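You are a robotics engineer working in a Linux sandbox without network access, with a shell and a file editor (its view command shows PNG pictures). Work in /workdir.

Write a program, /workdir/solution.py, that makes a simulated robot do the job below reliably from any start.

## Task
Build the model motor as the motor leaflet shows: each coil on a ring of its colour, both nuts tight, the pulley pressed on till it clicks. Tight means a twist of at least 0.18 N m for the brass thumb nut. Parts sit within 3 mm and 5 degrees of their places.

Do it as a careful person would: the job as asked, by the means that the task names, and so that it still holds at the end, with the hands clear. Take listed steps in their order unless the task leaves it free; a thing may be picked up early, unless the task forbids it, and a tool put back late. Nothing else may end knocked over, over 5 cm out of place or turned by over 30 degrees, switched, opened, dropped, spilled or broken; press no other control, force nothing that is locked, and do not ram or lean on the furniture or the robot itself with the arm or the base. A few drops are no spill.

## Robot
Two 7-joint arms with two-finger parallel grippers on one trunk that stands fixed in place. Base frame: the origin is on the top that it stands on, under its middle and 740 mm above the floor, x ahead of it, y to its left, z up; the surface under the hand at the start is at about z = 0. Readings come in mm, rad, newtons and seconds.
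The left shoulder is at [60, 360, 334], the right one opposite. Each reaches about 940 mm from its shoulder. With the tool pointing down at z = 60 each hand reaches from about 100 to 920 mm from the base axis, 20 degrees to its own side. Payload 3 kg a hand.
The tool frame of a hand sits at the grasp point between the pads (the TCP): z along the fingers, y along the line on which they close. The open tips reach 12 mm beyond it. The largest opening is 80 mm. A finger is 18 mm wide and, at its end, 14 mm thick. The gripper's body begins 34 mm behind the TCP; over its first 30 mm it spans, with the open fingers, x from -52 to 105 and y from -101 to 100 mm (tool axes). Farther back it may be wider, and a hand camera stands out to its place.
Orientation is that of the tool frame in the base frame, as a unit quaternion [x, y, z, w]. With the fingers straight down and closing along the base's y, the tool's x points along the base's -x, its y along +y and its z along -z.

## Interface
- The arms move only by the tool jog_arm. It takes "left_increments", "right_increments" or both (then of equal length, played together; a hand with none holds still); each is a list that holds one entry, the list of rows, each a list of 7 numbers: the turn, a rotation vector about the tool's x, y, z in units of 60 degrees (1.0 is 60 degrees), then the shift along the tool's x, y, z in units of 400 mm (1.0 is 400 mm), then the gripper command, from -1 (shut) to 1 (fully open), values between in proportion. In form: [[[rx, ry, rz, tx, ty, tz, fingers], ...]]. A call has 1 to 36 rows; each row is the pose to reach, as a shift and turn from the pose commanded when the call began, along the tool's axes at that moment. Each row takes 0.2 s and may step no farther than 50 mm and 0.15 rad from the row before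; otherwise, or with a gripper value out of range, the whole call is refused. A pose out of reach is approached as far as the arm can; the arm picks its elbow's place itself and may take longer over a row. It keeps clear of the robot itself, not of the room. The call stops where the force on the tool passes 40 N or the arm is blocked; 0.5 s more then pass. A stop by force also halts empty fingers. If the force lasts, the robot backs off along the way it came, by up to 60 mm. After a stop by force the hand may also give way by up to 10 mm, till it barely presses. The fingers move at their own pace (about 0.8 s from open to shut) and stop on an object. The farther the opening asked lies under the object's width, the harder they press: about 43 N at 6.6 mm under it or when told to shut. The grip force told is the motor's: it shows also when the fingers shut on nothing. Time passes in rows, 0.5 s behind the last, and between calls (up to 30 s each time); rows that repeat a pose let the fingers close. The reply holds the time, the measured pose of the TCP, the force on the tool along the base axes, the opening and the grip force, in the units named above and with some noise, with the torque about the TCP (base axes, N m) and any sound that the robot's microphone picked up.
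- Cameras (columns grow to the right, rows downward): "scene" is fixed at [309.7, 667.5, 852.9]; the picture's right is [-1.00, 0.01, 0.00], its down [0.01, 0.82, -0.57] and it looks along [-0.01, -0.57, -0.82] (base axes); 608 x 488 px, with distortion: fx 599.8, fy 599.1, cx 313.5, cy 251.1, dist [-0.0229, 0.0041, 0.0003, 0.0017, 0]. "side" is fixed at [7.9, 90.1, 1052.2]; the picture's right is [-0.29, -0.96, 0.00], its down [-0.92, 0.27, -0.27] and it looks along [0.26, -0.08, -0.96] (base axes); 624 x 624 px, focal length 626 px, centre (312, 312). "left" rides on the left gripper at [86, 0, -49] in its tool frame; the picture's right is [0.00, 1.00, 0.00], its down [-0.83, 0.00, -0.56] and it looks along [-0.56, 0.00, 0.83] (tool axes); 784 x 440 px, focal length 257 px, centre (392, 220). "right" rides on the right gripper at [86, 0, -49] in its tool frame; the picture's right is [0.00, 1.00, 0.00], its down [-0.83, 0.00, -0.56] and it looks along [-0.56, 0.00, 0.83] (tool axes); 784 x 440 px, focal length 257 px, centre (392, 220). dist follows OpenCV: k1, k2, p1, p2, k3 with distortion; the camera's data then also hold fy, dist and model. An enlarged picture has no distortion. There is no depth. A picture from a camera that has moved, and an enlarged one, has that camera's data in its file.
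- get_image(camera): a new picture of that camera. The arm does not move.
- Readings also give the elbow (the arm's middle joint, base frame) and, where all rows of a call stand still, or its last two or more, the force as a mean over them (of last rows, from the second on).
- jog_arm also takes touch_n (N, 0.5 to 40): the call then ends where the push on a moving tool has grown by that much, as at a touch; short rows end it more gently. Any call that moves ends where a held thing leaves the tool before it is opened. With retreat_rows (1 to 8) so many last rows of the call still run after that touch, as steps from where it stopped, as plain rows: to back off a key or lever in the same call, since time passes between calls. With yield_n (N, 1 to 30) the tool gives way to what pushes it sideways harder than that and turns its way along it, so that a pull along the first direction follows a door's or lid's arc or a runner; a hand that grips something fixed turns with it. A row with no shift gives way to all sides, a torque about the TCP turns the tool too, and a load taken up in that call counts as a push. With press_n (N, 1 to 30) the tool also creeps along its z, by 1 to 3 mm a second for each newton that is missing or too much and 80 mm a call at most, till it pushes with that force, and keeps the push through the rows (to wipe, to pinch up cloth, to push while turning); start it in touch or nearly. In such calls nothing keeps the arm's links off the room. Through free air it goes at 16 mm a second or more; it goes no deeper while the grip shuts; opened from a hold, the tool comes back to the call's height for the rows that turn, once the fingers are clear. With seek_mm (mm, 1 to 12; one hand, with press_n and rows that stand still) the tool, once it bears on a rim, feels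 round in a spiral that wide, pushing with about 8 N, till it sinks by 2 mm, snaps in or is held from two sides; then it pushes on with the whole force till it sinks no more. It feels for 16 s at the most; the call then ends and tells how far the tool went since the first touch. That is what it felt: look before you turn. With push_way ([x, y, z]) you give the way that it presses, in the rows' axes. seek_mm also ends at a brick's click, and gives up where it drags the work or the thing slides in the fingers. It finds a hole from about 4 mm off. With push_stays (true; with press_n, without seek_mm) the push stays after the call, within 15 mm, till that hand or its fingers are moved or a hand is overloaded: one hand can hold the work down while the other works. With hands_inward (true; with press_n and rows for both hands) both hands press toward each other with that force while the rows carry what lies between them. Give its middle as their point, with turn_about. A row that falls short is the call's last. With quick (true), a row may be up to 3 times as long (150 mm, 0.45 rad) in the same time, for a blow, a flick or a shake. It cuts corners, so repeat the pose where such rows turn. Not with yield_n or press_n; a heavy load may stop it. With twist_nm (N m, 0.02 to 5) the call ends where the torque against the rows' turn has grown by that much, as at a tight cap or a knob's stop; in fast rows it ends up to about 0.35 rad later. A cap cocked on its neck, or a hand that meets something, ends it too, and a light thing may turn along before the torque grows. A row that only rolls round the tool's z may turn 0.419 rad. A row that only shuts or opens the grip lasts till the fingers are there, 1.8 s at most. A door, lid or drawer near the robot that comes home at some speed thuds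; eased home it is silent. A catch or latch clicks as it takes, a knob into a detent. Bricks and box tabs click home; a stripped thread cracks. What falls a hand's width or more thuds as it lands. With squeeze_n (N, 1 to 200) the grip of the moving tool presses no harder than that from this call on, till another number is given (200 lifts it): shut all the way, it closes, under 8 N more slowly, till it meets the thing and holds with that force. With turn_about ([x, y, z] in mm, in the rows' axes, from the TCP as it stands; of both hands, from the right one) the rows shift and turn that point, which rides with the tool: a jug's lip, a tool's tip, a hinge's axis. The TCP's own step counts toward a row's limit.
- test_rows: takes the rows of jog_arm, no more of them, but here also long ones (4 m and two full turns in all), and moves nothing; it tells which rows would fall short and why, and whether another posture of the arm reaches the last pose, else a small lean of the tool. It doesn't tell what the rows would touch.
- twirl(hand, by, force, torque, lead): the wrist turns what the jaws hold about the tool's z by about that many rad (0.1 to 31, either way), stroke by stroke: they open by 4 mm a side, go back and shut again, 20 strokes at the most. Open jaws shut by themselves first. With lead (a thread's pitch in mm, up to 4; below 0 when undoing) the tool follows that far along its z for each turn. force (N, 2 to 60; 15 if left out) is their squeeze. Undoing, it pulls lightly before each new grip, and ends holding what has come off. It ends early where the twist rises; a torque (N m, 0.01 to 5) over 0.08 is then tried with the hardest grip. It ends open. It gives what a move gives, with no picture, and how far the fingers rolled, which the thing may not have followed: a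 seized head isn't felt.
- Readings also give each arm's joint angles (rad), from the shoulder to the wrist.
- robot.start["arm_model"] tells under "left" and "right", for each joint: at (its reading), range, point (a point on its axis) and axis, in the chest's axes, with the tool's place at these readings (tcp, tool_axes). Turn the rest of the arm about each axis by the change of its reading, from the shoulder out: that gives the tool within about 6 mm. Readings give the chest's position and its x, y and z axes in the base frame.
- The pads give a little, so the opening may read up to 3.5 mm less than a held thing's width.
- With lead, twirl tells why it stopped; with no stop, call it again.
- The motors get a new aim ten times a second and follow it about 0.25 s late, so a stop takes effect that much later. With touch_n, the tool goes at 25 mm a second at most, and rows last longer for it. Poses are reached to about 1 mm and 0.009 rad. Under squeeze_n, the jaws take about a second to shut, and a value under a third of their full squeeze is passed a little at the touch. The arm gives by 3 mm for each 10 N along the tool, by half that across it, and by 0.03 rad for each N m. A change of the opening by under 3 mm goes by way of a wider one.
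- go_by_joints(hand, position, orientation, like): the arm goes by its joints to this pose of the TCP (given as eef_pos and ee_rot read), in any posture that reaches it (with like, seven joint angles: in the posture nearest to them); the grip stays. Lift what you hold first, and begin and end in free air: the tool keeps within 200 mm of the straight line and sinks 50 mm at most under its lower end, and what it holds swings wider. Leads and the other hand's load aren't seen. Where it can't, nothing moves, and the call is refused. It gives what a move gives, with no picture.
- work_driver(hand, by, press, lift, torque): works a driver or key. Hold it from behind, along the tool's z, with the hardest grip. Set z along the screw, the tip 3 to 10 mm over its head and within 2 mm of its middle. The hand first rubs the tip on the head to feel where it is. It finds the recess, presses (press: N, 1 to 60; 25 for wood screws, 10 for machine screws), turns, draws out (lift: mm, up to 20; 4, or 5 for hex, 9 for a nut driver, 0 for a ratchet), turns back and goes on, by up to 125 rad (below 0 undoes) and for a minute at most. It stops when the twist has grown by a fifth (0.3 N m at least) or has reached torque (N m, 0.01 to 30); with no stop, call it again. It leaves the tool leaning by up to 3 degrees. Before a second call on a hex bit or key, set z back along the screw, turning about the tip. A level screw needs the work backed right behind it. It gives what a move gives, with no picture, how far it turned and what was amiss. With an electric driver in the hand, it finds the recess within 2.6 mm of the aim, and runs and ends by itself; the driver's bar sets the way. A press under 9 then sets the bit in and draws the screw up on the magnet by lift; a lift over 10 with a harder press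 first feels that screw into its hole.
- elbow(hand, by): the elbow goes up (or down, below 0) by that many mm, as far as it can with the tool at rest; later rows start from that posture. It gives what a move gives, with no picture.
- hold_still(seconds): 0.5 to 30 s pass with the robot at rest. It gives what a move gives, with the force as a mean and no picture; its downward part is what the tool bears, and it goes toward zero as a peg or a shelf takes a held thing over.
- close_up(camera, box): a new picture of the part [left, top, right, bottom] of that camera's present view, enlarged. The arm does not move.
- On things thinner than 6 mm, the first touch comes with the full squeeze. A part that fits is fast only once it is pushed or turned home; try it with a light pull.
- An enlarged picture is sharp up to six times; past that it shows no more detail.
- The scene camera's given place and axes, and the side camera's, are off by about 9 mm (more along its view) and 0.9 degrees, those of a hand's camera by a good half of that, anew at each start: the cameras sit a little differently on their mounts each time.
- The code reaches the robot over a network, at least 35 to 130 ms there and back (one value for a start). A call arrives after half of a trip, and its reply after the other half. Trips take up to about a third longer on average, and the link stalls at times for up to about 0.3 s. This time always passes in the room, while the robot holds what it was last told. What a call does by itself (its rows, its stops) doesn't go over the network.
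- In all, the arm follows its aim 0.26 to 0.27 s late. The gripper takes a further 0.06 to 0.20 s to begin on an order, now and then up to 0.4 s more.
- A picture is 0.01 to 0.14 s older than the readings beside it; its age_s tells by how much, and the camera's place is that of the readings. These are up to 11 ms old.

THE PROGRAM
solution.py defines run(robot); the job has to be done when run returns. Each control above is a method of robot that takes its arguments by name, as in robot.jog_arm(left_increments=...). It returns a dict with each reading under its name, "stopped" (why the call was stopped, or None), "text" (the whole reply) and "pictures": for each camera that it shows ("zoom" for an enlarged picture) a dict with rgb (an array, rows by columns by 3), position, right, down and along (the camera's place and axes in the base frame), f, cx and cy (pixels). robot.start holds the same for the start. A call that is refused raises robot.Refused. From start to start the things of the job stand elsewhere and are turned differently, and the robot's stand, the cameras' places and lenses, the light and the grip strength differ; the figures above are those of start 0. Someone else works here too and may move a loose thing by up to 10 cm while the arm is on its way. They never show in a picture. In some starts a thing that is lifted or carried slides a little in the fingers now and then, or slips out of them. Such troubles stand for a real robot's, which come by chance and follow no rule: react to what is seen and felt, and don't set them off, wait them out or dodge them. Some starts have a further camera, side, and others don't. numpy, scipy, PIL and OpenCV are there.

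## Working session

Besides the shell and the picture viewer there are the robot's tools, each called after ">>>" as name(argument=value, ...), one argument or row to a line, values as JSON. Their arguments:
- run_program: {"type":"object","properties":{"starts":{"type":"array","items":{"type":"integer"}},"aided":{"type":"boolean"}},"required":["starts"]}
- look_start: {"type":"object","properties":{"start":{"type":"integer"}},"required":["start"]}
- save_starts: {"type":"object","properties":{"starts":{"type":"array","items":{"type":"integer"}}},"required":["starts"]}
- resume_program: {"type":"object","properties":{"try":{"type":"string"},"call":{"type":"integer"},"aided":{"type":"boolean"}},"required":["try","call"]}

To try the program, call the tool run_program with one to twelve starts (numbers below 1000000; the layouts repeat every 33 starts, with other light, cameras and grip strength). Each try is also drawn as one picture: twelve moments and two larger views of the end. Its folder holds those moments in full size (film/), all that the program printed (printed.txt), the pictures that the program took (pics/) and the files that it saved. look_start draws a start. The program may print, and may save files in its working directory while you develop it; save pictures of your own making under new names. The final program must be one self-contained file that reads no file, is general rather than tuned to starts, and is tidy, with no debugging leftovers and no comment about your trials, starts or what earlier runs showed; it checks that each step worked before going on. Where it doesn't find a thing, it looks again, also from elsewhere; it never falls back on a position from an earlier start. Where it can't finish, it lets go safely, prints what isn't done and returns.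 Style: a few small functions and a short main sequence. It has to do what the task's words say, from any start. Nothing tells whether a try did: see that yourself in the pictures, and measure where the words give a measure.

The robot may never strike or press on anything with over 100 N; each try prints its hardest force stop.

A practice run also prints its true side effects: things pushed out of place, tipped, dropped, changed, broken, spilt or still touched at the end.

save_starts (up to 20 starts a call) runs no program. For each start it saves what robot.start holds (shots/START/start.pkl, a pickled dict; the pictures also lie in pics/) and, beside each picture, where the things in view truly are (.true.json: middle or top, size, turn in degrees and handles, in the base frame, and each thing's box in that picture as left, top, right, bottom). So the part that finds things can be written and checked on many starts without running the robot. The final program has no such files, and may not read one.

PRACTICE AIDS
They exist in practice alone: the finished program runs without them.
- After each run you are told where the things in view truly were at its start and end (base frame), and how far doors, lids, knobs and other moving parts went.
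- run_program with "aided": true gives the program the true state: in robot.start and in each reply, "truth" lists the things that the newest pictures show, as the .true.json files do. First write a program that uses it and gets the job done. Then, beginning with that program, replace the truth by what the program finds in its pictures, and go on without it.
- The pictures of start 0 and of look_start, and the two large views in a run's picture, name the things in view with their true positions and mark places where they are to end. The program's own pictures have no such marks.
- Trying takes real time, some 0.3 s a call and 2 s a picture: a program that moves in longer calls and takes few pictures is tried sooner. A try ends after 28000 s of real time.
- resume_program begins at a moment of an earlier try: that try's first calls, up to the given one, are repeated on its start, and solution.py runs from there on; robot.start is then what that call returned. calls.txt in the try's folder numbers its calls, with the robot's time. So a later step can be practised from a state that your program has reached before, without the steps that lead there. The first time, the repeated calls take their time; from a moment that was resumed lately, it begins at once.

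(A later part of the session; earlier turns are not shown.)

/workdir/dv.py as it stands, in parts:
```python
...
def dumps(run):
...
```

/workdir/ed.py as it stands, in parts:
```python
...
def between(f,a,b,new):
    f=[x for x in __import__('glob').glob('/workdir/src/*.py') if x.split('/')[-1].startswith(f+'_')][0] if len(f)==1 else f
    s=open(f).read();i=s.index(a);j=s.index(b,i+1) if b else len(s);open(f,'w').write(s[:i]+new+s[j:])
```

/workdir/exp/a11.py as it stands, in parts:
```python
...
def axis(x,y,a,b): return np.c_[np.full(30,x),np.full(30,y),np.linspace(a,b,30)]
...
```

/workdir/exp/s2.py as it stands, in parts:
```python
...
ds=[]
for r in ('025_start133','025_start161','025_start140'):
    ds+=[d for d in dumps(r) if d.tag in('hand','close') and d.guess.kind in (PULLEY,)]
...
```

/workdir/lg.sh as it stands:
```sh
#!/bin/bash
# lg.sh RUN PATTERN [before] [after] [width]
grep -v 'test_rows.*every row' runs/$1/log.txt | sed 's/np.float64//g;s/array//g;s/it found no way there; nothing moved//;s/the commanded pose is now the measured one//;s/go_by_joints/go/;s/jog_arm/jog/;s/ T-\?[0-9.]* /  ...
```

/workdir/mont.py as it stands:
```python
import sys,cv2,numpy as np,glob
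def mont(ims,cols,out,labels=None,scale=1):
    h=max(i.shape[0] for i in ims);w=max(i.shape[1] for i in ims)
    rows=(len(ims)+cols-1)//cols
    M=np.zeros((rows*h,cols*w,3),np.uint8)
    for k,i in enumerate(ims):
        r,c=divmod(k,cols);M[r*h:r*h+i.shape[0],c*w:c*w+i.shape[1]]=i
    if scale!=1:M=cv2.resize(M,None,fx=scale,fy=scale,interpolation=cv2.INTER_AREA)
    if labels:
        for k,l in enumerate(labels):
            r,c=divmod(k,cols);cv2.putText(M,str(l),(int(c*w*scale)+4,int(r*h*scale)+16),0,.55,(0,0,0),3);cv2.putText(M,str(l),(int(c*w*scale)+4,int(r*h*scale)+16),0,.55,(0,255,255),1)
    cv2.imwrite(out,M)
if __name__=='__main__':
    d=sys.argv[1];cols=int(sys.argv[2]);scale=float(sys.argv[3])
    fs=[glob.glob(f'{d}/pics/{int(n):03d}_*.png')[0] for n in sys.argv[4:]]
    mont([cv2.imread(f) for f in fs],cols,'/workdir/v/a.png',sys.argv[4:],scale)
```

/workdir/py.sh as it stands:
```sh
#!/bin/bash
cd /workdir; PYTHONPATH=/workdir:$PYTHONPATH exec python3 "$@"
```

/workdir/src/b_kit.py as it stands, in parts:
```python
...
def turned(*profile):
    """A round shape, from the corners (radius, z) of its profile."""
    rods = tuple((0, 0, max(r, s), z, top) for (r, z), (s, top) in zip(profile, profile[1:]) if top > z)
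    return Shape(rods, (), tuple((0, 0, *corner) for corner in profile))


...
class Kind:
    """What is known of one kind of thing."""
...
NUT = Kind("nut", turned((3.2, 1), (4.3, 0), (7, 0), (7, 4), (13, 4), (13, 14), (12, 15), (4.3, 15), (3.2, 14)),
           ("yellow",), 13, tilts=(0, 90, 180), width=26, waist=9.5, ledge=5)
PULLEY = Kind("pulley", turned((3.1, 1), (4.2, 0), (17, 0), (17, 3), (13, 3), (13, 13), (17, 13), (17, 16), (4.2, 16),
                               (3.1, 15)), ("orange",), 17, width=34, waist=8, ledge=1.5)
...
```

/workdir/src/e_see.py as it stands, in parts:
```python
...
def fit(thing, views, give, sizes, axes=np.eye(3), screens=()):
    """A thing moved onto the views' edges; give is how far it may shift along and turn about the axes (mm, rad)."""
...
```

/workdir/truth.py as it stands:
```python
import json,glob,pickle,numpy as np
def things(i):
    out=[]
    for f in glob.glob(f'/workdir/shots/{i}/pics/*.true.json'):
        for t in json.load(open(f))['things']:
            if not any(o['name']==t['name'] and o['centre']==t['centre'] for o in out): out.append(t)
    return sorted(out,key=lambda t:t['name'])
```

View /workdir/v/a.png

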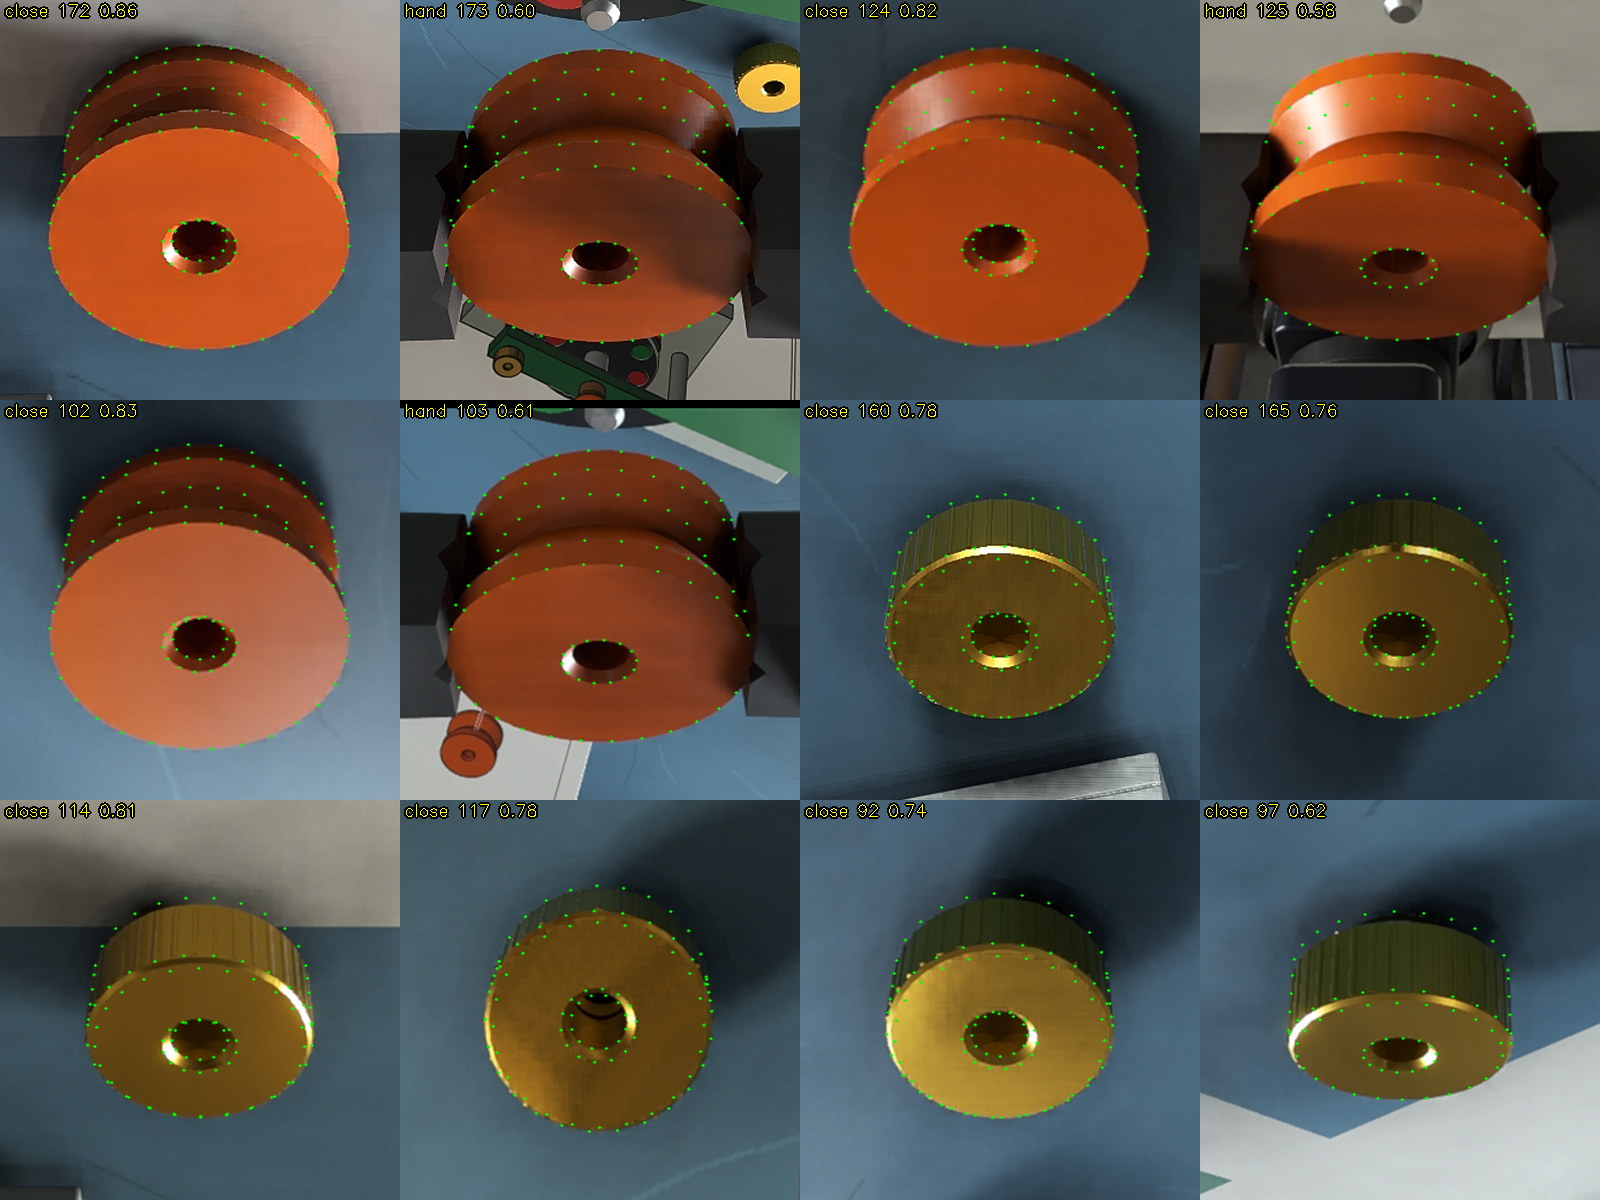

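```bash
cd /workdir && cat > exp/s3.py <<'E'
from dv import *
runs=('025_start133','025_start161','025_start140')
def data(kind):
    out=[]
    for r in runs:
        last=None
        for d in dumps(r):
            if d.guess.kind is not kind: continue
            if d.tag=='close' and abs(d.found[0].axis[2]-1)<.01: out.append(('close',d.view,d.found[0])); last='close'
            if d.tag=='hand':
                if last=='close': out.append(('hand',d.view,d.guess))
                last='hand'
    return out
def score(kind,shape,D,show=False):
    k=replace(kind,shape=shape);tot=0
    for tag,v,t in D:
        t=replace(t,kind=k)
        if tag=='close': f=fit(t,[v],[3,3,.05,0,0,0],[.8,.4,.3,.3])
        else: f=fit(t,[v],[1,.3,.5,0,.02,0],[.8,.4,.3,.3],v.tool[1])
        tot+=f.score
        if show: print('  ',tag,round(f.score,2),(f.pos-t.pos)@v.tool[1])
    return tot/len(D)
def opt(kind,make,p):
    D=data(kind);p=np.array(p,float);b=score(kind,make(*p),D);print(b)
    for step in (.4,.2,.2,.1):
        for i in range(len(p)):
            for s in (1,-1):
                while True:
                    q=p.copy();q[i]+=s*step;c=score(kind,make(*q),D)
                    if c>b+.0005: p,b=q,c
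                    else: break
        print(step,p,round(b,3))
    score(kind,make(*p),D,True)
opt(NUT,lambda R,z0,rc,zc,hc,h,hz:turned((h,15-hz),(hc,0),(7,0),(7,z0),(R,z0),(R,zc),(rc,15),(hc,15),(h,hz)),[12.7,5,12,14.2,4,3.1,14.1])
opt(PULLEY,lambda R,z0,g,gz,hc,h,hz:turned((h,hz),(hc,0),(R,0),(R,z0),(g,gz),(g,16-gz),(R,16-z0),(R,16),(hc,16),(h,16-hz)),[17,3,12,7,4.2,3.1,1])
E
time ./py.sh exp/s3.py
```

```text
0.7192301910715081
0.4 [12.7  5.4 12.4 14.2  4.4  3.1 14.1] 0.76
0.2 [12.9  5.4 12.4 14.4  4.2  3.1 14.1] 0.774
0.2 [12.9  5.4 12.4 14.4  4.2  3.1 14.1] 0.774
0.1 [12.9  5.5 12.5 14.4  4.2  3.2 14.1] 0.776
   close 0.82 [ 0.31  0.01 -0.01]
   hand 0.77 [ 0.74 -0.16  0.52]
   close 0.81 [ 0.32  0.01 -0.  ]
   hand 0.73 [-1.23 -0.69 -0.25]
   close 0.77 [ 0.3  -0.06  0.  ]
   hand 0.69 [-0.18 -0.56  0.18]
   close 0.8 [ 0.2  -0.    0.11]
   close 0.8 [ 0.15 -0.01  0.09]
   close 0.8 [ 0.31 -0.08 -0.  ]
   hand 0.77 [-0.59 -0.43 -0.09]
   close 0.82 [ 0.37  0.06 -0.  ]
   hand 0.82 [-0.31 -0.01 -0.41]
   close 0.78 [ 0.24  0.1  -0.14]
   close 0.73 [ 1.39  0.16 -0.8 ]
   close 0.8 [ 0.31 -0.05 -0.  ]
   hand 0.71 [0.26 0.12 0.43]
0.7628797890893856
0.4 [17.   3.  12.   7.   4.2  3.1  1.4] 0.764
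0.2 [17.   3.  12.   7.   4.2  3.1  1.4] 0.764
0.2 [17.   3.  12.   7.   4.2  3.1  1.4] 0.764
0.1 [16.9  2.9 12.   6.9  4.2  3.1  1.4] 0.767
   close 0.81 [ 0.1  -0.01 -0.01]
   hand 0.72 [0.04 1.02 0.3 ]
   close 0.81 [ 0.03 -0.01 -0.  ]
   hand 0.71 [0.71 0.32 0.57]
   close 0.84 [ 0.08 -0.   -0.  ]
   hand 0.7 [-0.56  0.26  0.22]
real	0m5.560s
user	0m5.687s
sys	0m0.068s
```

```bash
cd /workdir && python3 - <<'E'
from ed import *
between('b','NUT = Kind(','SPACER = Kind(','''NUT = Kind("nut", turned((3.2, 0.9), (4.2, 0), (7, 0), (7, 5.5), (12.9, 5.5), (12.9, 14.4), (12.4, 15), (4.2, 15),
                         (3.2, 14.1)), ("yellow",), 13, tilts=(0, 90, 180), width=26, waist=10, ledge=5)
PULLEY = Kind("pulley", turned((3.1, 1.3), (4.2, 0), (17, 0), (17, 3), (12, 7), (12, 9), (17, 13), (17, 16), (4.2, 16),
                               (3.1, 14.7)), ("orange",), 17, width=34, waist=8, ledge=1.5)
''')
E
cat ed.py; sed -n '/^NUT/,/^ROTOR/p' src/b_kit.py; ./lg.sh 025_start161 "===== nut" 0 32 210 | tail -22;  ./lg.sh 025_start140 "depth \[-0.2 -0.2  9.6" 2 16 210; ./lg.sh 025_start140 "===== pulley" 0 60 230 | tail -28
```

```text
def sub(f,a,b):
    f=[x for x in __import__('glob').glob('/workdir/src/*.py') if x.split('/')[-1].startswith(f+'_')][0] if len(f)==1 else f
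    s=open(f).read();assert s.count(a)==1,(f,a,s.count(a));open(f,'w').write(s.replace(a,b))
def between(f,a,b,new):
    f=[x for x in __import__('glob').glob('/workdir/src/*.py') if x.split('/')[-1].startswith(f+'_')][0] if len(f)==1 else f
    s=open(f).read();i=s.index(a);j=s.index(b,i+1) if b else len(s);open(f,'w').write(s[:i]+new+s[j:])
NUT = Kind("nut", turned((3.2, 0.9), (4.2, 0), (7, 0), (7, 5.5), (12.9, 5.5), (12.9, 14.4), (12.4, 15), (4.2, 15),
                         (3.2, 14.1)), ("yellow",), 13, tilts=(0, 90, 180), width=26, waist=10, ledge=5)
PULLEY = Kind("pulley", turned((3.1, 1.3), (4.2, 0), (17, 0), (17, 3), (12, 7), (12, 9), (17, 13), (17, 16), (4.2, 16),
                               (3.1, 14.7)), ("orange",), 17, width=34, waist=8, ledge=1.5)
SPACER = Kind("spacer", turned((4.1, 0), (8, 0.25), (8, 59.75), (4.1, 60)), width=16, waist=49)
ROTOR = Kind("rotor", turned((4, 0), (4, 16), (11, 16), (11, 37), (58, 37), (58, 43), (11, 43), (11, 63), (4, 63),
  #572 t786.6 jog r [0. 0. 0.]  -> [150.5, 101.2, 17.1] F[0.3, -0.9, 0.8] w24.7 g36.1  
  #573 t787.9 jog r [  0.   0. -15.] {'touch_n': 8} -> [149.1, 102.7, 32.6] F[0.0, -0.2, -0.1] w24.7 g36.1  
  #574 t789.5 jog r [  0.   0. -75.]  -> [149.0, 101.9, 106.6] F[0.7, -1.0, -0.5] w24.7 g35.8  
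  #576 t791.1 go r   -> [148.6, 101.7, 149.9] F[0.0, -0.2, -1.0] w24.7 g36.5 dq 0.02 
  #577 t793.1 go r   -> [265.1, 65.1, 138.5] F[-0.5, 0.6, -0.5] w24.7 g36.2 dq 0.02 
  #579 close_up r {'box': [270, 252, 514, 390]} pic 115 
   in hand [-1.5 -0.1  0.7] [0.1 0.7 0. ] 0.45 0.25 at [-0.7 -0.1 17.8]
  #580 get_image r  pic 116 
   motor [264.3 -19.5  -0.2] [ 0.1  0.7 -0. ] -0.09 0.7
  #581 t795.3 go r   -> [263.7, 65.0, 122.0] F[-0.8, 0.2, -0.3] w24.7 g35.7 dq 0.06 
  #582 t796.8 jog r [ 0.2 -0.  14. ] {'touch_n': 4} -> [264.2, 66.2, 112.7] F[0.3, 1.0, 0.1] w24.7 g36.0  ['stopped in row 3 (right hand): TOUCH']
   depth [0.6 1.1 5.1]
  #583 t825.1 twirl r  {'by': 5, 'force': 15, 'torque': 0.3, 'lead': 1.0} -> [264.3, 66.1, 111.4] F[0.0, 0.1, 0.3] w38.8 g0.0  ['fingers rolled: 4.992', 'strokes: 3']
  #584 t827.0 jog r [ -0.6  -0.6 -45. ]  -> [264.0, 67.2, 156.9] F[-0.5, 0.0, 0.2] w38.8 g0.0  
===== nut 584 wall 20:32:59
  #586 t829.3 jog r [0. 0. 0.]  -> [264.0, 67.1, 156.6] F[0.7, 0.1, 0.2] w36.0 g0.1  
  #587 t831.0 go r   -> [264.4, 67.2, 259.7] F[-0.2, 0.0, -0.9] w36.0 g0.1 dq 0.04 
  #588 t833.1 go r   -> [416.3, 142.7, 260.0] F[-0.6, 0.2, 0.2] w36.0 g0.1 dq 0.02 
  #589 t835.7 go r   -> [568.6, 217.5, 259.9] F[0.0, 0.7, -0.8] w36.0 g0.2 dq 0.05 
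  #590 t837.0 go r   -> [568.1, 218.6, 110.9] F[-0.5, 0.3, 1.0] w36.0 g0.1 dq 0.06 
   plan right  tilt 30 cost 212 open 36.0 [569.6 216.7   7.5]
  #592 t839.9 jog r [-25.    0.   43.3] {'touch_n': 8} -> [569.1, 218.3, 59.2] F[-0.1, -0.3, -0.1] w36.0 g0.1  
  #458 t698.2 go r   -> [312.1, 108.2, 121.9] F[-0.3, -0.1, -0.3] w24.8 g36.6 dq 0.05 
  #459 t699.6 jog r [ 0.1 -0.  14. ] {'touch_n': 4} -> [312.2, 108.0, 117.5] F[-1.0, 0.2, 0.4] w24.7 g37.1  ['stopped in row 3 (right hand): TOUCH']
   depth [-0.2 -0.2  9.6]
  #460 t700.8 jog r [ -0.1   0.  -22.4]  -> [311.8, 106.5, 139.6] F[0.5, 0.3, -0.3] w24.7 g37.0  
  #462 t702.4 go r   -> [312.3, 107.6, 139.8] F[0.1, -0.5, 0.0] w24.7 g37.2 dq 0.05 
  #464 close_up r {'box': [272, 255, 512, 390]} pic 95 
   in hand [-1.2  0.   0.8] [ 0.  -0.4 -0. ] 0.7 0.71 at [-2.9  0.1 18.8]
  #465 get_image r  pic 96 
   motor [313.6  24.6  -0.1] [ 0.2 -0.2 -0. ] 0.41 0.78
  #466 t705.6 go r   -> [312.6, 107.0, 122.8] F[0.6, -0.2, -0.5] w24.7 g37.1 dq 0.04 
  #467 t707.1 jog r [-0. -0. 14.] {'touch_n': 4} -> [312.4, 106.8, 117.3] F[0.3, -0.1, 1.1] w24.7 g37.1  ['stopped in row 3 (right hand): TOUCH']
   depth [-0.  -0.   8.6]
  #468 t727.2 twirl r  {'by': 5, 'force': 15, 'torque': 0.3, 'lead': 1.0} -> [310.2, 110.3, 116.9] F[0.3, 0.0, -0.2] w39.7 g0.0  ['fingers rolled: 4.992', 'strokes: 3']
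  #469 t728.4 jog r [ -0.1  -0.3 -45. ]  -> [309.2, 110.4, 161.6] F[0.2, 0.1, -0.9] w39.7 g0.0  
===== nut 469 wall 20:31:57
  #470 t732.1 go r   -> [392.8, -143.5, 216.1] F[0.2, -0.2, -0.7] w39.7 g0.0 dq 0.02 
  #471 t734.2 go r   -> [476.8, -396.2, 270.8] F[0.4, -0.7, -0.5] w39.7 g0.1 dq 0.01 
  #472 t736.2 go r   -> [348.0, -608.1, 326.0] F[-0.3, -1.0, -0.5] w39.7 g0.2 dq 0.01 
  #473 t738.3 go r   -> [150.1, -750.2, 380.1] F[-0.1, 0.0, -0.7] w39.7 g0.1 dq 0.00 
  #529 t849.0 go r   -> [572.6, 249.8, 39.1] F[-0.6, -0.3, -0.1] w44.6 g0.1 dq 0.02 
  #530 t850.8 jog r [ 0.  0. 25.] {'touch_n': 8} -> [572.1, 249.3, 12.5] F[-0.9, 0.2, 0.4] w44.6 g0.0  
  #531 t852.5 jog r [0. 0. 0.]  -> [572.0, 249.5, 12.6] F[0.7, 0.2, -0.4] w33.1 g37.6  
  #532 t853.9 jog r [  0.   0. -15.] {'touch_n': 8} -> [571.3, 251.5, 26.5] F[-0.6, -0.1, 0.8] w33.1 g37.1  
  #533 t855.5 jog r [  0.   0. -75.]  -> [570.8, 248.7, 102.6] F[0.6, -0.4, -0.8] w33.1 g36.8  
  #535 t857.9 go r   -> [570.5, 248.9, 260.4] F[-0.6, -0.1, 0.2] w33.1 g37.0 dq 0.01 
  #536 t860.5 go r   -> [506.1, 192.5, 260.5] F[-0.2, 0.2, -0.3] w33.1 g37.4 dq 0.01 
  #537 t862.2 go r   -> [442.0, 136.1, 260.5] F[0.8, -0.3, 0.8] w33.1 g36.8 dq 0.01 
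  #538 t864.1 go r   -> [312.8, 23.9, 260.3] F[-0.4, -0.3, -0.4] w33.1 g37.4 dq 0.03 
  #539 t865.5 go r   -> [313.0, 24.3, 152.6] F[0.7, 0.6, 0.3] w33.1 g37.4 dq 0.01 
  #541 close_up r {'box': [243, 252, 541, 419]} pic 103 
   in hand [-0.9  0.3  0.5] [-0.1 -0.1  0. ] 0.61 0.45 at [-1.5  0.3 13.1]
  #542 get_image r  pic 104 
   motor [313.3  24.5  -0.2] [-0.4 -0.1 -0.1] 0.43 0.6
  #543 t868.0 go r   -> [312.0, 23.5, 135.5] F[0.0, 0.0, -0.3] w33.1 g36.9 dq 0.05 
  #544 t869.9 jog r [-0.  0. 19.] {'touch_n': 6} -> [312.1, 23.5, 118.6] F[0.6, 0.3, 0.4] w33.1 g36.9  ['heard: snap', 'stopped in row 4 (right hand): TOUCH']
   depth [ 0.  -0.  -0.3]
   depth [ 0.  -0.  -0.3]
   depth [ 0.  -0.  -0.3]
  #545 t872.0 jog r [0. 0. 0.]  -> [312.1, 23.5, 118.6] F[-0.4, 0.0, -0.1] w39.0 g0.0  
  #546 t873.2 jog r [  0.1  -0.1 -45. ]  -> [310.7, 22.0, 164.2] F[0.3, -0.6, -0.6] w39.0 g0.0  
  #547 t874.4 jog r [0. 0. 0.]  -> [310.7, 22.0, 165.1] F[0.3, -0.2, 0.0] w49.4 g0.2  
  #548 t875.4 jog r [ 0.  -0.  -6.4] {'touch_n': 15} -> [311.8, 22.5, 170.5] F[-0.1, 0.2, 0.2] w49.4 g0.0  
  #549 t877.5 go r   -> [392.3, -198.5, 223.7] F[0.0, -0.2, 0.3] w49.4 g0.0 dq 0.01 
  #550 t879.4 go r   -> [444.7, -423.8, 275.3] F[0.3, 0.2, -0.5] w49.4 g0.1 dq 0.01 
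  #551 t881.3 go r   -> [329.2, -614.7, 328.0] F[0.8, -0.7, 0.7] w49.4 g0.0 dq 0.02 
  #552 t883.4 go r   -> [149.7, -749.9, 380.0] F[0.6, -0.7, 0.3] w49.4 g0.1 dq 0.00 
cpu 157.24801978 wall 20:35:10
```

```bash
cd /workdir && ./lg.sh 025_start138 "TROUBLE" 24 1 200; echo; ./lg.sh 025_start133 "TROUBLE" 12 1 200; echo; grep -v '^  #' runs/025_start161/log.txt | grep -B3 -A8 TROUBLE | cut -c1-200
```

```text
  #405 t578.0 jog l [-0.7  0.1 90. ] {'touch_n': 6} -> [313.6, -57.6, 72.0] F[0.2, -0.5, 0.3] w14.6 g38.0  ['stopped in row 18 (left hand): TOUCH']
   depth [-0.5 -0.6  0. ]
  #406 t579.6 jog l [0. 0. 0.]  -> [313.6, -57.6, 71.9] F[-0.5, 0.2, 0.2] w21.5 g0.0  
  #407 t580.8 jog l [  0.4  -0.  -45. ]  -> [313.8, -56.2, 116.1] F[0.1, 1.2, -0.6] w21.5 g0.0  
  #408 get_image l  pic 85 
   sits [-0.3 -0.3  0.9] 0.4 0.61
===== bridge 408 wall 20:27:03
  #409 test l other posture 19
  #410 t583.6 jog l [0. 0. 0.]  -> [313.6, -56.4, 116.3] F[-0.3, 0.3, 0.0] w42.4 g0.0  
  #411 t585.0 go l   -> [313.8, -56.6, 149.8] F[0.4, -1.2, 0.1] w42.4 g0.1 dq 0.01 
  #412 t587.8 go l   -> [375.0, 115.3, 149.6] F[0.4, -0.8, 0.3] w42.4 g0.1 dq 0.07 
  #413 t590.0 go l   -> [435.2, 287.2, 149.8] F[0.8, -0.1, 0.0] w42.4 g0.1 dq 0.36 
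  #414 t591.6 go l   -> [435.7, 287.1, 106.9] F[-0.2, 0.9, -0.1] w42.4 g0.1 dq 0.01 
   plan left  tilt 48 cost 35 open 42.0 [440.  202.9   5. ]
  #416 t594.7 jog l [-37.2   0.   33.5] {'touch_n': 8} -> [435.4, 287.7, 56.5] F[0.1, -0.2, -0.1] w42.4 g0.1  
  #417 close_up l {'box': [0, 0, 784, 440]} pic 86 
   close look bridge [ 0.3 -0.6  0. ] 0 0.82
  #418 t596.1 go l   -> [435.9, 285.9, 41.7] F[-0.1, -0.2, 0.4] w42.4 g0.1 dq 0.05 
  #419 t597.9 jog l [-18.6   0.   16.7] {'touch_n': 8} -> [436.1, 285.8, 17.7] F[-0.3, 0.8, -0.1] w42.4 g0.1  
  #420 t599.6 jog l [0. 0. 0.]  -> [436.1, 285.8, 17.8] F[0.5, 0.4, -0.1] w31.9 g37.5  
  #421 t601.0 jog l [ 11.1   0.  -10. ] {'touch_n': 8} -> [435.8, 285.7, 31.6] F[-0.5, -0.7, -0.3] w31.9 g37.9  
  #422 t602.7 jog l [ 55.7   0.  -50.2]  -> [436.8, 286.3, 105.8] F[-0.2, -0.1, -2.6] w31.9 g37.8  
  #423 test l other posture 23
  #424 t605.3 go l   -> [379.3, 120.0, 130.5] F[-1.0, -0.6, 0.2] w0.0 g29.9 dq 0.06 ['stopped (left hand): the held thing left the tool; ']
TROUBLE it slipped out of the fingers
  #425 t607.6 jog l [0. 0. 0.]  -> [379.8, 121.2, 130.4] F[-0.9, -0.1, 0.0] w10.0 g0.0  

  #414 t554.2 go l   -> [462.9, 281.3, 150.1] F[0.3, -0.4, 0.5] w41.5 g0.0 dq 0.34 
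  #415 t555.7 go l   -> [463.7, 280.8, 106.6] F[0.7, -0.4, 0.4] w41.5 g0.2 dq 0.01 
   plan left  tilt 30 cost 26 open 42.0 [455.6 197.4   5. ]
  #417 t558.8 jog l [-25.    0.   43.3] {'touch_n': 8} -> [463.3, 280.2, 57.3] F[-0.3, 0.6, -0.1] w41.5 g0.1  
  #418 close_up l {'box': [0, 0, 784, 440]} pic 84 
   close look bridge [ 0.4 -0.4  0. ] 0 0.82
  #419 t560.3 go l   -> [463.5, 280.4, 41.9] F[0.3, 0.9, -0.1] w41.5 g0.1 dq 0.05 
  #420 t562.0 jog l [-12.5   0.   21.7] {'touch_n': 8} -> [463.5, 280.0, 16.5] F[0.8, 0.1, 0.1] w41.5 g0.0  
  #421 t563.2 jog l [0. 0. 0.]  -> [463.4, 279.9, 16.5] F[0.7, 0.1, -0.5] w31.7 g28.3  
  #422 t564.6 jog l [  7.5   0.  -13. ] {'touch_n': 8} -> [463.5, 279.0, 32.0] F[0.1, -1.0, -2.0] w31.8 g28.1  
  #423 t566.7 jog l [ 37.5   0.  -65. ]  -> [463.5, 280.6, 108.0] F[-0.1, 0.4, -1.3] w31.8 g28.5  
  #425 t568.9 go l   -> [415.3, 145.5, 124.6] F[0.6, 0.7, 0.0] w0.0 g19.9 dq 0.18 ['stopped (left hand): the held thing left the tool; ']
TROUBLE it slipped out of the fingers
  #426 t570.6 jog l [0. 0. 0.]  -> [415.9, 147.0, 124.7] F[-0.1, -0.1, -0.2] w9.9 g0.0  

   depth [-0.6 -0.4 -0.4]
   sits [-0.5 -0.4 -1. ] 0.3 0.76
===== spacer 401 wall 20:25:37
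TROUBLE no hand gets at it
   sits [0.6 0.5 4.7] 0.9 0.04
   plan left  tilt 0 cost 23 open 26.0 [ 330.5 -187.2   50. ]
   close look spacer [-0.5 -0.1 -0. ] 0 0.74
   in hand [ 0.4 -0.8  0.1] [ 0.1 -0.3  0. ] 0.59 0.48 at [ 0.4 -0.8 51.6]
   motor [263.4 -21.6  -0.1] [-0.1 -1.3  0. ] -0.11 0.66
   depth [ 0.3  0.6 78.7]
   SEEK depth [ 0.5  2.1 -0.3]
   sits [ 0.1  0.8 -1.5] 1.1 0.55
```

```bash
cd /workdir && grep -v '^  #' runs/025_start163/log.txt | sed -n '/===== bridge/,$p' | cut -c1-160 | head -30; ./lg.sh 025_start163 "TROUBLE the fingers" 14 3 200
```

```text
===== bridge 385 wall 20:25:57
TROUBLE no hand gets at it
   sits [-0.8  0.2  2. ] 1.6 0.07
   plan right  tilt 0 cost 20 open 42.0 [431.1 129.1   5. ]
   close look bridge [0.4 0.7 0. ] 0 0.83
   in hand [ 0.  -0.3  0.2] [-0.1 -0.2  0.1] 0.77 0.7 at [81.7 -0.3 14. ]
   motor [315.5  29.7  -0.1] [0.4 0.1 0. ] 0.2 0.83
   depth [ 0.5  1.  -0.1]
   sits [-0.1  0.3 -0.8] 0.2 0.82
===== bush 486 wall 20:29:31
   plan left bold tilt 48 cost 34 open 30.0 [ 186.4 -325.7    9. ]
   close look bush [-0.9  0.   0. ] 0 0.8
TROUBLE the fingers did not close on it
   sits [ 0.  -0.1  3.8] 1.1 0.26
   plan left  tilt 48 cost 36 open 34.0 [ 186.3 -325.8    9. ]
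   close look bush [-0.8  0.1  0. ] 0 0.8
TROUBLE the fingers did not close on it
   sits [0.1 0.2 2. ] 1.2 0.26
   plan left  tilt 48 cost 33 open 34.0 [ 186.3 -325.7    9. ]
   close look bush [-0.8 -0.   0. ] 0 0.81
TROUBLE the fingers did not close on it
   sits [ 0.2 -0.   7.2] 1.7 0.29
   plan left  tilt 48 cost 36 open 34.0 [ 186.3 -325.8    9. ]
   close look bush [-0.8  0.   0. ] 0 0.8
TROUBLE the fingers did not close on it
   sits [ 0.2 -0.1  4. ] 0.9 0.27
   plan left  tilt 48 cost 33 open 34.0 [ 186.2 -325.7    9. ]
   close look bush [-0.9  0.   0. ] 0 0.81
TROUBLE the fingers did not close on it
cpu 297.659820427 wall 20:37:15
  #495 test l other posture 28
  #496 t703.2 jog l [0. 0. 0.]  -> [150.3, 749.9, 379.8] F[-0.2, -0.3, 0.0] w29.9 g0.1  
  #497 t705.5 go l   -> [383.0, 570.8, 303.8] F[0.1, 0.3, 0.5] w29.9 g0.0 dq 0.01 
  #498 t707.5 go l   -> [461.1, 286.8, 227.6] F[0.5, -0.5, -0.1] w29.9 g0.2 dq 0.04 
  #499 t710.2 go l   -> [325.3, -19.3, 151.3] F[-1.2, 0.8, -0.2] w29.9 g0.0 dq 0.02 
  #500 t712.5 go l   -> [257.6, -172.1, 113.0] F[-0.4, 0.1, 0.0] w29.9 g0.0 dq 0.03 
  #501 t714.8 go l   -> [188.4, -325.8, 75.1] F[-0.3, 0.2, -0.8] w29.9 g0.0 dq 0.01 
   plan left bold tilt 48 cost 34 open 30.0 [ 186.4 -325.7    9. ]
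  #503 t716.8 jog l [-7.4  0.   6.7] {'touch_n': 8} -> [189.0, -325.3, 65.6] F[0.1, 0.3, -0.5] w29.9 g0.1  
  #504 close_up l {'box': [291, 263, 489, 374]} pic 108 
   close look bush [-0.9  0.   0. ] 0 0.8
  #505 t718.7 go l   -> [188.0, -325.1, 50.1] F[-0.2, -0.2, -0.1] w29.9 g0.1 dq 0.03 
  #506 t719.6 jog l [-18.6   0.   16.7] {'touch_n': 8} -> [187.8, -325.2, 47.3] F[0.4, -0.4, 0.0] w29.9 g0.0  ["left hand out of reach, approached as far as the arm can: row 1 (row 1: the arm would me
  #507 t720.9 jog l [0. 0. 0.]  -> [187.8, -325.2, 47.2] F[-0.1, -0.3, 0.5] w0.1 g20.7  
TROUBLE the fingers did not close on it
  #508 t722.6 jog l [0. 0. 0.]  -> [187.7, -325.2, 47.1] F[-0.1, 0.4, -0.6] w10.1 g0.0  
  #509 t728.5 jog l [ 91.6   0.5 -81.7] {'touch_n': 15} -> [187.5, -325.4, 155.7] F[-0.1, -0.2, -0.2] w10.1 g0.1  ['left hand out of reach, approached as far as the arm can: row 7 (row 7: the arm woul
  #510 test l other posture 11
```

```bash
cd /workdir && grep -E "^  #(502|503|506|509) " runs/025_start163/log.txt | cut -c1-700; grep -h "test_rows" runs/025_start163/calls.txt | head -3 | cut -c1-400; grep -h "out of reach" runs/025_*/log.txt | wc -l;  grep -h "out of reach" runs/025_*/log.txt | cut -c1-30,150-420 | head -20; grep -rh "fall short" runs/024*/log.txt runs/024*/printed.txt | cut -c1-500 | head -5
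```

```text
  #503 t716.8 jog_arm l [-7.4  0.   6.7] {'touch_n': 8} -> [189.0, -325.3, 65.6] F[0.1, 0.3, -0.5] T0.02 w29.9 g0.1  
  #506 t719.6 jog_arm l [-18.6   0.   16.7] {'touch_n': 8} -> [187.8, -325.2, 47.3] F[0.4, -0.4, 0.0] T0.0 w29.9 g0.0  ["left hand out of reach, approached as far as the arm can: row 1 (row 1: the arm would meet the robot's body; short by 5.0 mm and 0.0 rad)"]
  #509 t728.5 jog_arm l [ 91.6   0.5 -81.7] {'touch_n': 15} -> [187.5, -325.4, 155.7] F[-0.1, -0.2, -0.2] T-0.01 w10.1 g0.1  ['left hand out of reach, approached as far as the arm can: row 7 (row 7: the arm would meet the other arm; short by 14.0 mm and 0.0 rad)']
5 7.2 s test_rows
8 10.7 s test_rows
11 10.9 s test_rows
9
  #506 t719.6 jog_arm l [-18.6oached as far as the arm can: row 1 (row 1: the arm would meet the robot's body; short by 5.0 mm and 0.0 rad)"]
  #509 t728.5 jog_arm l [ 91.6, approached as far as the arm can: row 7 (row 7: the arm would meet the other arm; short by 14.0 mm and 0.0 rad)']
  #580 t805.9 jog_arm l [-18.6approached as far as the arm can: row 1 (row 1: the arm would meet the robot's body; short by 5.0 mm and 0.0 rad)"]
  #583 t814.0 jog_arm l [ 91.5proached as far as the arm can: row 7 (row 7: the arm would meet the other arm; short by 13.0 mm and 0.0 rad)']
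  #652 t894.5 jog_arm l [-18.6pproached as far as the arm can: row 1 (row 1: the arm would meet the robot's body; short by 5.0 mm and 0.0 rad)"]
  #655 t902.6 jog_arm l [ 91.1approached as far as the arm can: row 7 (row 7: the arm would meet the other arm; short by 13.0 mm and 0.0 rad)']
  #732 t983.5 jog_arm l [-18.6roached as far as the arm can: row 1 (row 1: the arm would meet the robot's body; short by 5.0 mm and 0.0 rad)"]
  #735 t991.0 jog_arm l [ 91.6proached as far as the arm can: row 7 (row 7: the arm would meet the other arm; short by 13.0 mm and 0.0 rad)']
  #808 t1068.5 jog_arm l [-18.pproached as far as the arm can: row 1 (row 1: the arm would meet the robot's body; short by 5.0 mm and 0.0 rad)"]
```

View /workdir/runs/025_start163/film.png

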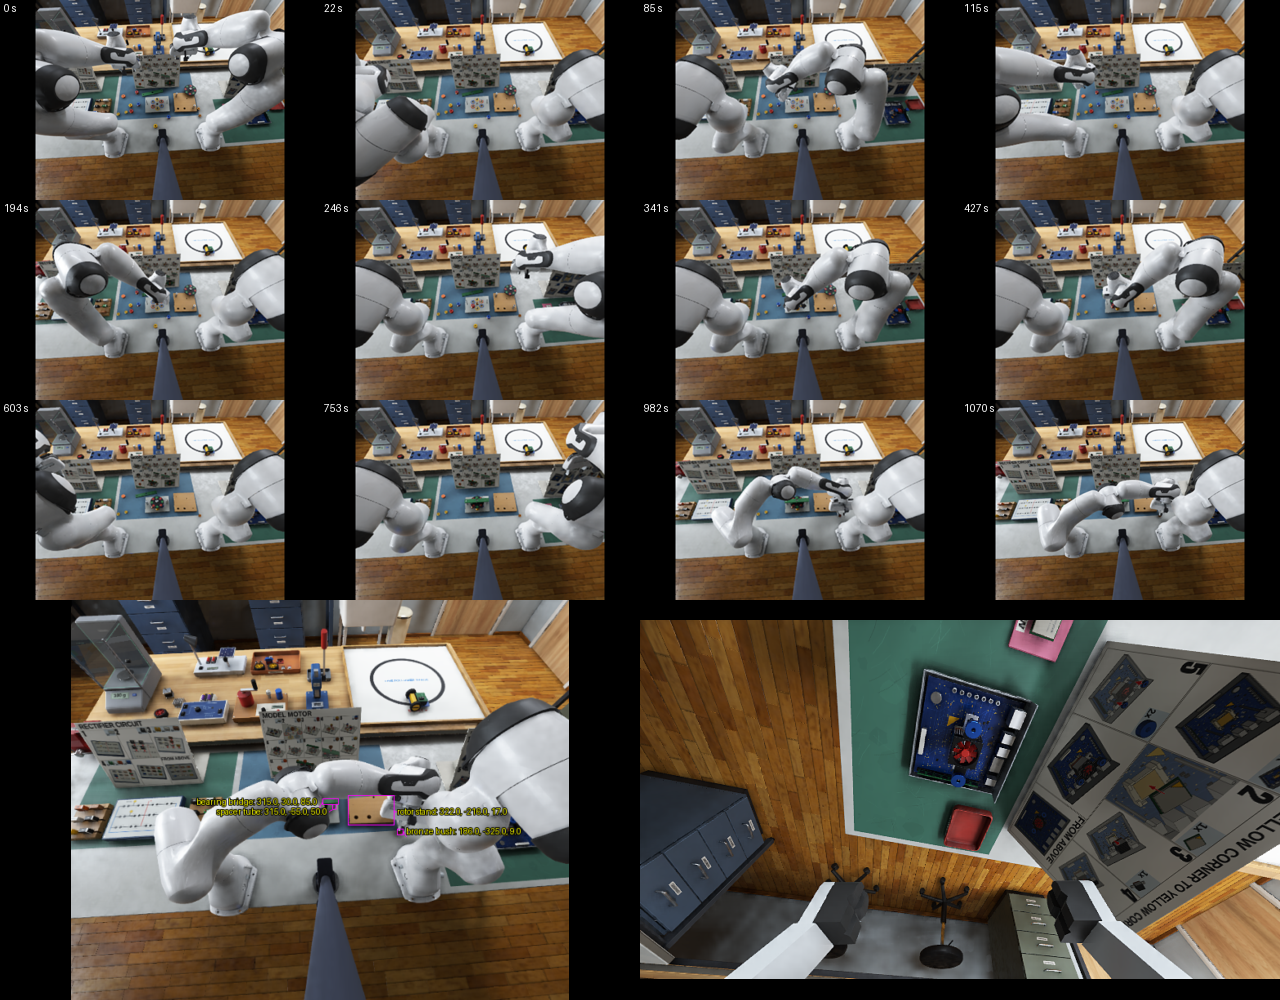

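```bash
cd /workdir && for r in runs/02[0-25]_*; do n=$(grep -c "^=====" $r/log.txt); echo "$(basename $r) steps $n: $(grep -v '^  #' $r/log.txt | awk '/^=====/{p=$2" "$3} /TROUBLE/{printf "[%s: %s] ", p, substr($0,9,26)}' | cut -c1-230)"; done; grep -h "in hand" runs/02[25]_*/log.txt | tr -d '[]' | awk '{d=sqrt($3*$3+$5*$5); if (d>2.5 || $7>4 || $7<-4) print}' | head -20
```

```text
020_start0 steps 8: [blue coil: it slipped out of the fing] [rotor 314: it slipped out of the fing] [rotor 314: it is no longer where it w] [rotor 314: no hand gets at it] [rotor 314: no hand gets at it] [rotor 314: the hand met something on ] [rotor
020_start8 steps 14: [blue coil: the fingers did not close ] [nut 419: no hand gets at it] [nut 419: no hand gets at it] [nut 419: no hand gets at it] [nut 419: no hand gets at it] [nut 419: no hand gets at it] [nut 419: no hand gets at it] [nut 419: 
021_start1 steps 9: [spacer 278: it is not on its seat] 
021_start20 steps 12: [bush 102: it is no longer where it w] [bush 102: it slipped out of the fing] [bush 462: it is no longer where it w] [bush 462: it is no longer where it w] [bush 462: it is no longer where it w] [bush 462: it is no longer where it
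021_start7 steps 3: 
021_start8 steps 3: [red coil: the hand met something on ] [red coil: the base plate is not to b] [red coil: the base plate is not to b] [red coil: the base plate is not to b] [red coil: the base plate is not to b] [red coil: the base plate is not to
022_start100 steps 8: [yellow coil: it is no longer where it w] [rotor 338: the base plate is not to b] [rotor 338: the base plate is not to b] [rotor 338: the base plate is not to b] [rotor 338: the base plate is not to b] [rotor 338: the base plate i
022_start102 steps 8: [rotor 271: the base plate is not to b] [rotor 271: the base plate is not to b] [rotor 271: the base plate is not to b] [rotor 271: the base plate is not to b] [rotor 271: the base plate is not to b] [rotor 271: the base plate is 
022_start104 steps 8: [rotor 261: the base plate is not to b] [rotor 261: the base plate is not to b] [rotor 261: the base plate is not to b] [rotor 261: the base plate is not to b] [rotor 261: the base plate is not to b] [rotor 261: the base plate is 
022_start107 steps 8: [rotor 261: the base plate is not to b] [rotor 261: the base plate is not to b] [rotor 261: the base plate is not to b] [rotor 261: the base plate is not to b] [rotor 261: the base plate is not to b] [rotor 261: the base plate is 
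022_start121 steps 0: 
022_start130 steps 1: [bush 109: the arm met something on i] [bush 109: the arm met something on i] [bush 109: the arm met something on i] [bush 109: the arm met something on i] [bush 109: the base plate is not to b] [bush 109: the base plate is not to
025_start133 steps 15: [bridge 409: it slipped out of the fing] [bridge 409: the camera does not show i] [bush 589: the hand met something on ] 
025_start135 steps 0: 
025_start137 steps 0: 
025_start138 steps 11: [bridge 408: it slipped out of the fing] [bridge 408: it is not to be seen] [bridge 408: it is not to be seen] [bridge 408: it is not to be seen] [bridge 408: it is not to be seen] [bridge 408: it is not to be seen] 
025_start139 steps 0: 
025_start140 steps 15: 
025_start152 steps 0: 
025_start154 steps 0: 
025_start161 steps 15: [spacer 401: no hand gets at it] 
025_start163 steps 12: [bridge 385: no hand gets at it] [bush 486: the fingers did not close ] [bush 486: the fingers did not close ] [bush 486: the fingers did not close ] [bush 486: the fingers did not close ] [bush 486: the fingers did not close ] 
   in hand 1.8 0.2 1.9 0.1 7.  0.1 0.73 0.74 at -17.2   0.2  21.9
   in hand  -1.1   0.5 -12.1 -0.   5.6 -0.4 0.05 0.24 at -2.2  0.5  1.5
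   in hand -5.7 -0.2  4.1 -0. -3. -0. 0.53 0.71 at -6.2 -0.2 21.3
   in hand -9.4 -0.1  5.7 -0.1 -1.7 -0.  0.49 0.61 at -8.4 -0.6 21.1
   in hand -1.4  0.  -0.7  0.  -5.1  0.  0.79 0.65 at -20.3   0.   18.9
```

```bash
cd /workdir && cat > exp/s4.py <<'E'
from truth import things
import numpy as np
for i in range(33):
    T=things(i);g=lambda n:[t for t in T if t['name']==n]
    f=lambda t:f"({t['centre'][0]:.0f},{t['centre'][1]:.0f}|{t['yaw']:.0f})"
    b=g('bearing bridge');l=g('motor leaflet');p=g('motor base')
    inner=[(t['name'].split()[-1],round(t['centre'][0]),round(t['centre'][1]),t['tilt']) for t in T if t['name'] in('bronze bush','brass thumb nut','belt pulley','red coil','blue coil','yellow coil','magnet rotor') and (min(np.hypot(t['centre'][0]-60,abs(t['centre'][1])-360),np.hypot(*t['centre'][:2])+40)<165 or t['tilt'])]
    print(i,'br',*map(f,b),'leaf',*map(f,l),'pl',*map(f,p),inner)
E
./py.sh exp/s4.py; cat exp/f1.py exp/b1.py
```

```text
0 br (435,255|-90) leaf (595,53|-86) pl []
1 br (457,197|-95) leaf pl [('bush', 299, -101, 180)]
2 br (452,93|-101) leaf pl [('coil', 110, -27, 0), ('nut', 162, 302, 0), ('bush', 174, -250, 0), ('coil', 48, 113, 0)]
3 br (452,169|97) leaf (602,174|-92) pl []
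4 br (446,369|172) leaf (598,105|-88) pl [('coil', 148, 223, 0)]
5 br (558,321|39) leaf (580,-17|-91) pl [('coil', 67, 80, 0), ('bush', 199, -354, 90)]
6 br (441,204|-87) leaf (592,85|-90) pl [('coil', 210, 370, 0), ('bush', 196, -268, 0), ('coil', 156, 248, 0)]
7 br (442,148|-91) leaf (593,-40|-93) pl [('bush', 369, -471, 90), ('coil', 97, -31, 0)]
8 br (414,318|-93) leaf (598,-72|-93) pl [('coil', 106, 218, 0)]
9 br (408,168|-89) leaf (597,-74|-89) pl [('nut', 156, 239, 0)]
10 br (442,274|-90) leaf (596,103|-91) pl [('coil', 172, 376, 0), ('coil', 133, 267, 0)]
11 br (345,254|-95) leaf (547,-27|-92) pl [('bush', 197, -400, 0), ('coil', 19, 237, 0), ('coil', 53, -69, 0)]
12 br (435,155|-90) leaf (569,-58|-91) pl [('bush', 215, -400, 0)]
13 br (450,128|-94) leaf pl [('bush', 203, -294, 0)]
14 br (469,172|105) leaf (602,-173|-93) pl [('coil', 56, -98, 0), ('bush', 184, -303, 0), ('coil', 142, -230, 0)]
15 br (501,261|155) leaf (609,-66|-92) pl [('coil', 140, 218, 0)]
16 br (461,145|-179) leaf (588,-159|-91) pl [('bush', 183, -465, 0)]
17 br (425,54|-90) leaf (592,-213|-97) pl [('nut', 114, 30, 0), ('bush', 161, -475, 0)]
18 br (374,187|-9) leaf (602,-175|-94) pl []
19 br (354,576|-165) leaf (576,227|-90) pl [('pulley', 179, 370, 0), ('nut', 180, 285, 0), ('coil', 82, 502, 0)]
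20 br (504,407|-113) leaf pl [('coil', 203, 409, 0), ('bush', 240, -125, 90), ('rotor', 438, -346, 34)]
21 br (450,-161|-84) leaf (611,-314|-88) pl [('coil', 90, 27, 0)]
22 br (389,-232|-90) leaf (550,-457|-94) pl [('coil', 18, -228, 0), ('bush', 417, -486, 90)]
23 br (482,290|-176) leaf (596,-50|-90) pl [('coil', 74, 66, 0), ('bush', 203, -380, 0), ('coil', 52, 197, 0), ('coil', 204, 282, 0)]
24 br (416,250|-94) leaf (589,-64|-85) pl [('pulley', 187, 311, 0), ('nut', 157, 251, 0), ('coil', 108, 60, 0)]
25 br (415,241|-126) leaf (612,-93|-89) pl [('coil', 38, 119, 0), ('nut', 106, -3, 0), ('coil', 192, 283, 0)]
26 br (391,255|-91) leaf (546,-4|-87) pl [('bush', 158, -269, 0)]
27 br (435,155|-90) leaf (572,-44|-88) pl [('coil', 116, 211, 0), ('bush', 197, -298, 0)]
28 br (540,260|-7) leaf (596,-164|-85) pl [('bush', 183, -407, 0)]
29 br (368,252|-84) leaf pl [('coil', 191, 306, 0), ('coil', 105, 42, 0)]
30 br (393,364|-74) leaf (583,179|-88) pl [('coil', 144, 239, 0), ('coil', 174, 436, 0)]
31 br (441,71|-80) leaf pl [('bush', 186, -325, 0)]
32 br (457,271|105) leaf (602,-95|-88) pl []
# offline feasibility of grasps and placings
import sys;sys.path.insert(0,'/workdir')
from dv import *
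K={k.name:k for k in PARTS}
def bench(s):
    C,st,lo=pickle.load(open(f'v/B{s}.pkl','rb'));b=Bench(Fake(s%33))
    b.motor=Thing(PLATE,np.array([*PLATES[s],.3]));b.stand=Thing(STAND,*st);b.loose=[Thing(K[n],p,r) for n,p,r in lo];b.surroundings=np.vstack([b.surroundings,C]);return b
if __name__=='__main__':
  for s in map(int,sys.argv[1:]):
    b=bench(s);o=[];t=time.time()
    for step in leaflet(['yellow','blue','red']*2):
        pl=grasp_plans(b,step,False);bold=not pl
        if bold: pl=grasp_plans(b,step,True)
        if pl:
            p=pl[0];b.loose.remove(p.thing);tilt=np.degrees(np.arcsin(p.rot[2,0]))
            o.append(f"{step.kind.name[:3]}:{p.hand.side[0]}{tilt:.0f}/{p.cost:.0f}/{len(pl)}"+(f"BOLD{p.opening}" if bold else ""))
        else:
            o.append(f"{step.kind.name[:3]}:NONE");b.loose.remove([x for x in b.loose if x.kind is step.kind][0])
        b.add(step.kind,step.seat)
    print(s,round(time.time()-t),' '.join(o),flush=True)
# builds offline benches from saved surveys
import sys;sys.path.insert(0,'/workdir')
from dv import *
for s in map(int,sys.argv[1:]):
    L,R,W,T,P=calibrated(s);b=Bench(Fake(s%33));b.motor=P
    t=time.time();take_stock(b,W,T);t1=time.time()
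    pts=agreed_points(relief(W[:9])|relief(W[9:]));C=obstacles(pts,b.things())
    TT=true_things(s)
    print(s,round(t1-t),len(b.loose),round(b.stand.score,2),[ring_tint(T,P.at(c+20*UP))[0] for c in CORES],[(f.kind.name,f.middle) for f in b.loose if min(gap(x.t['centre'],f.middle) for x in TT if x.kind is f.kind)>3],len(C))
    pickle.dump((C,(b.stand.pos,b.stand.rot),[(f.kind.name,f.pos,f.rot) for f in b.loose]),open(f'v/B{s}.pkl','wb'))
```

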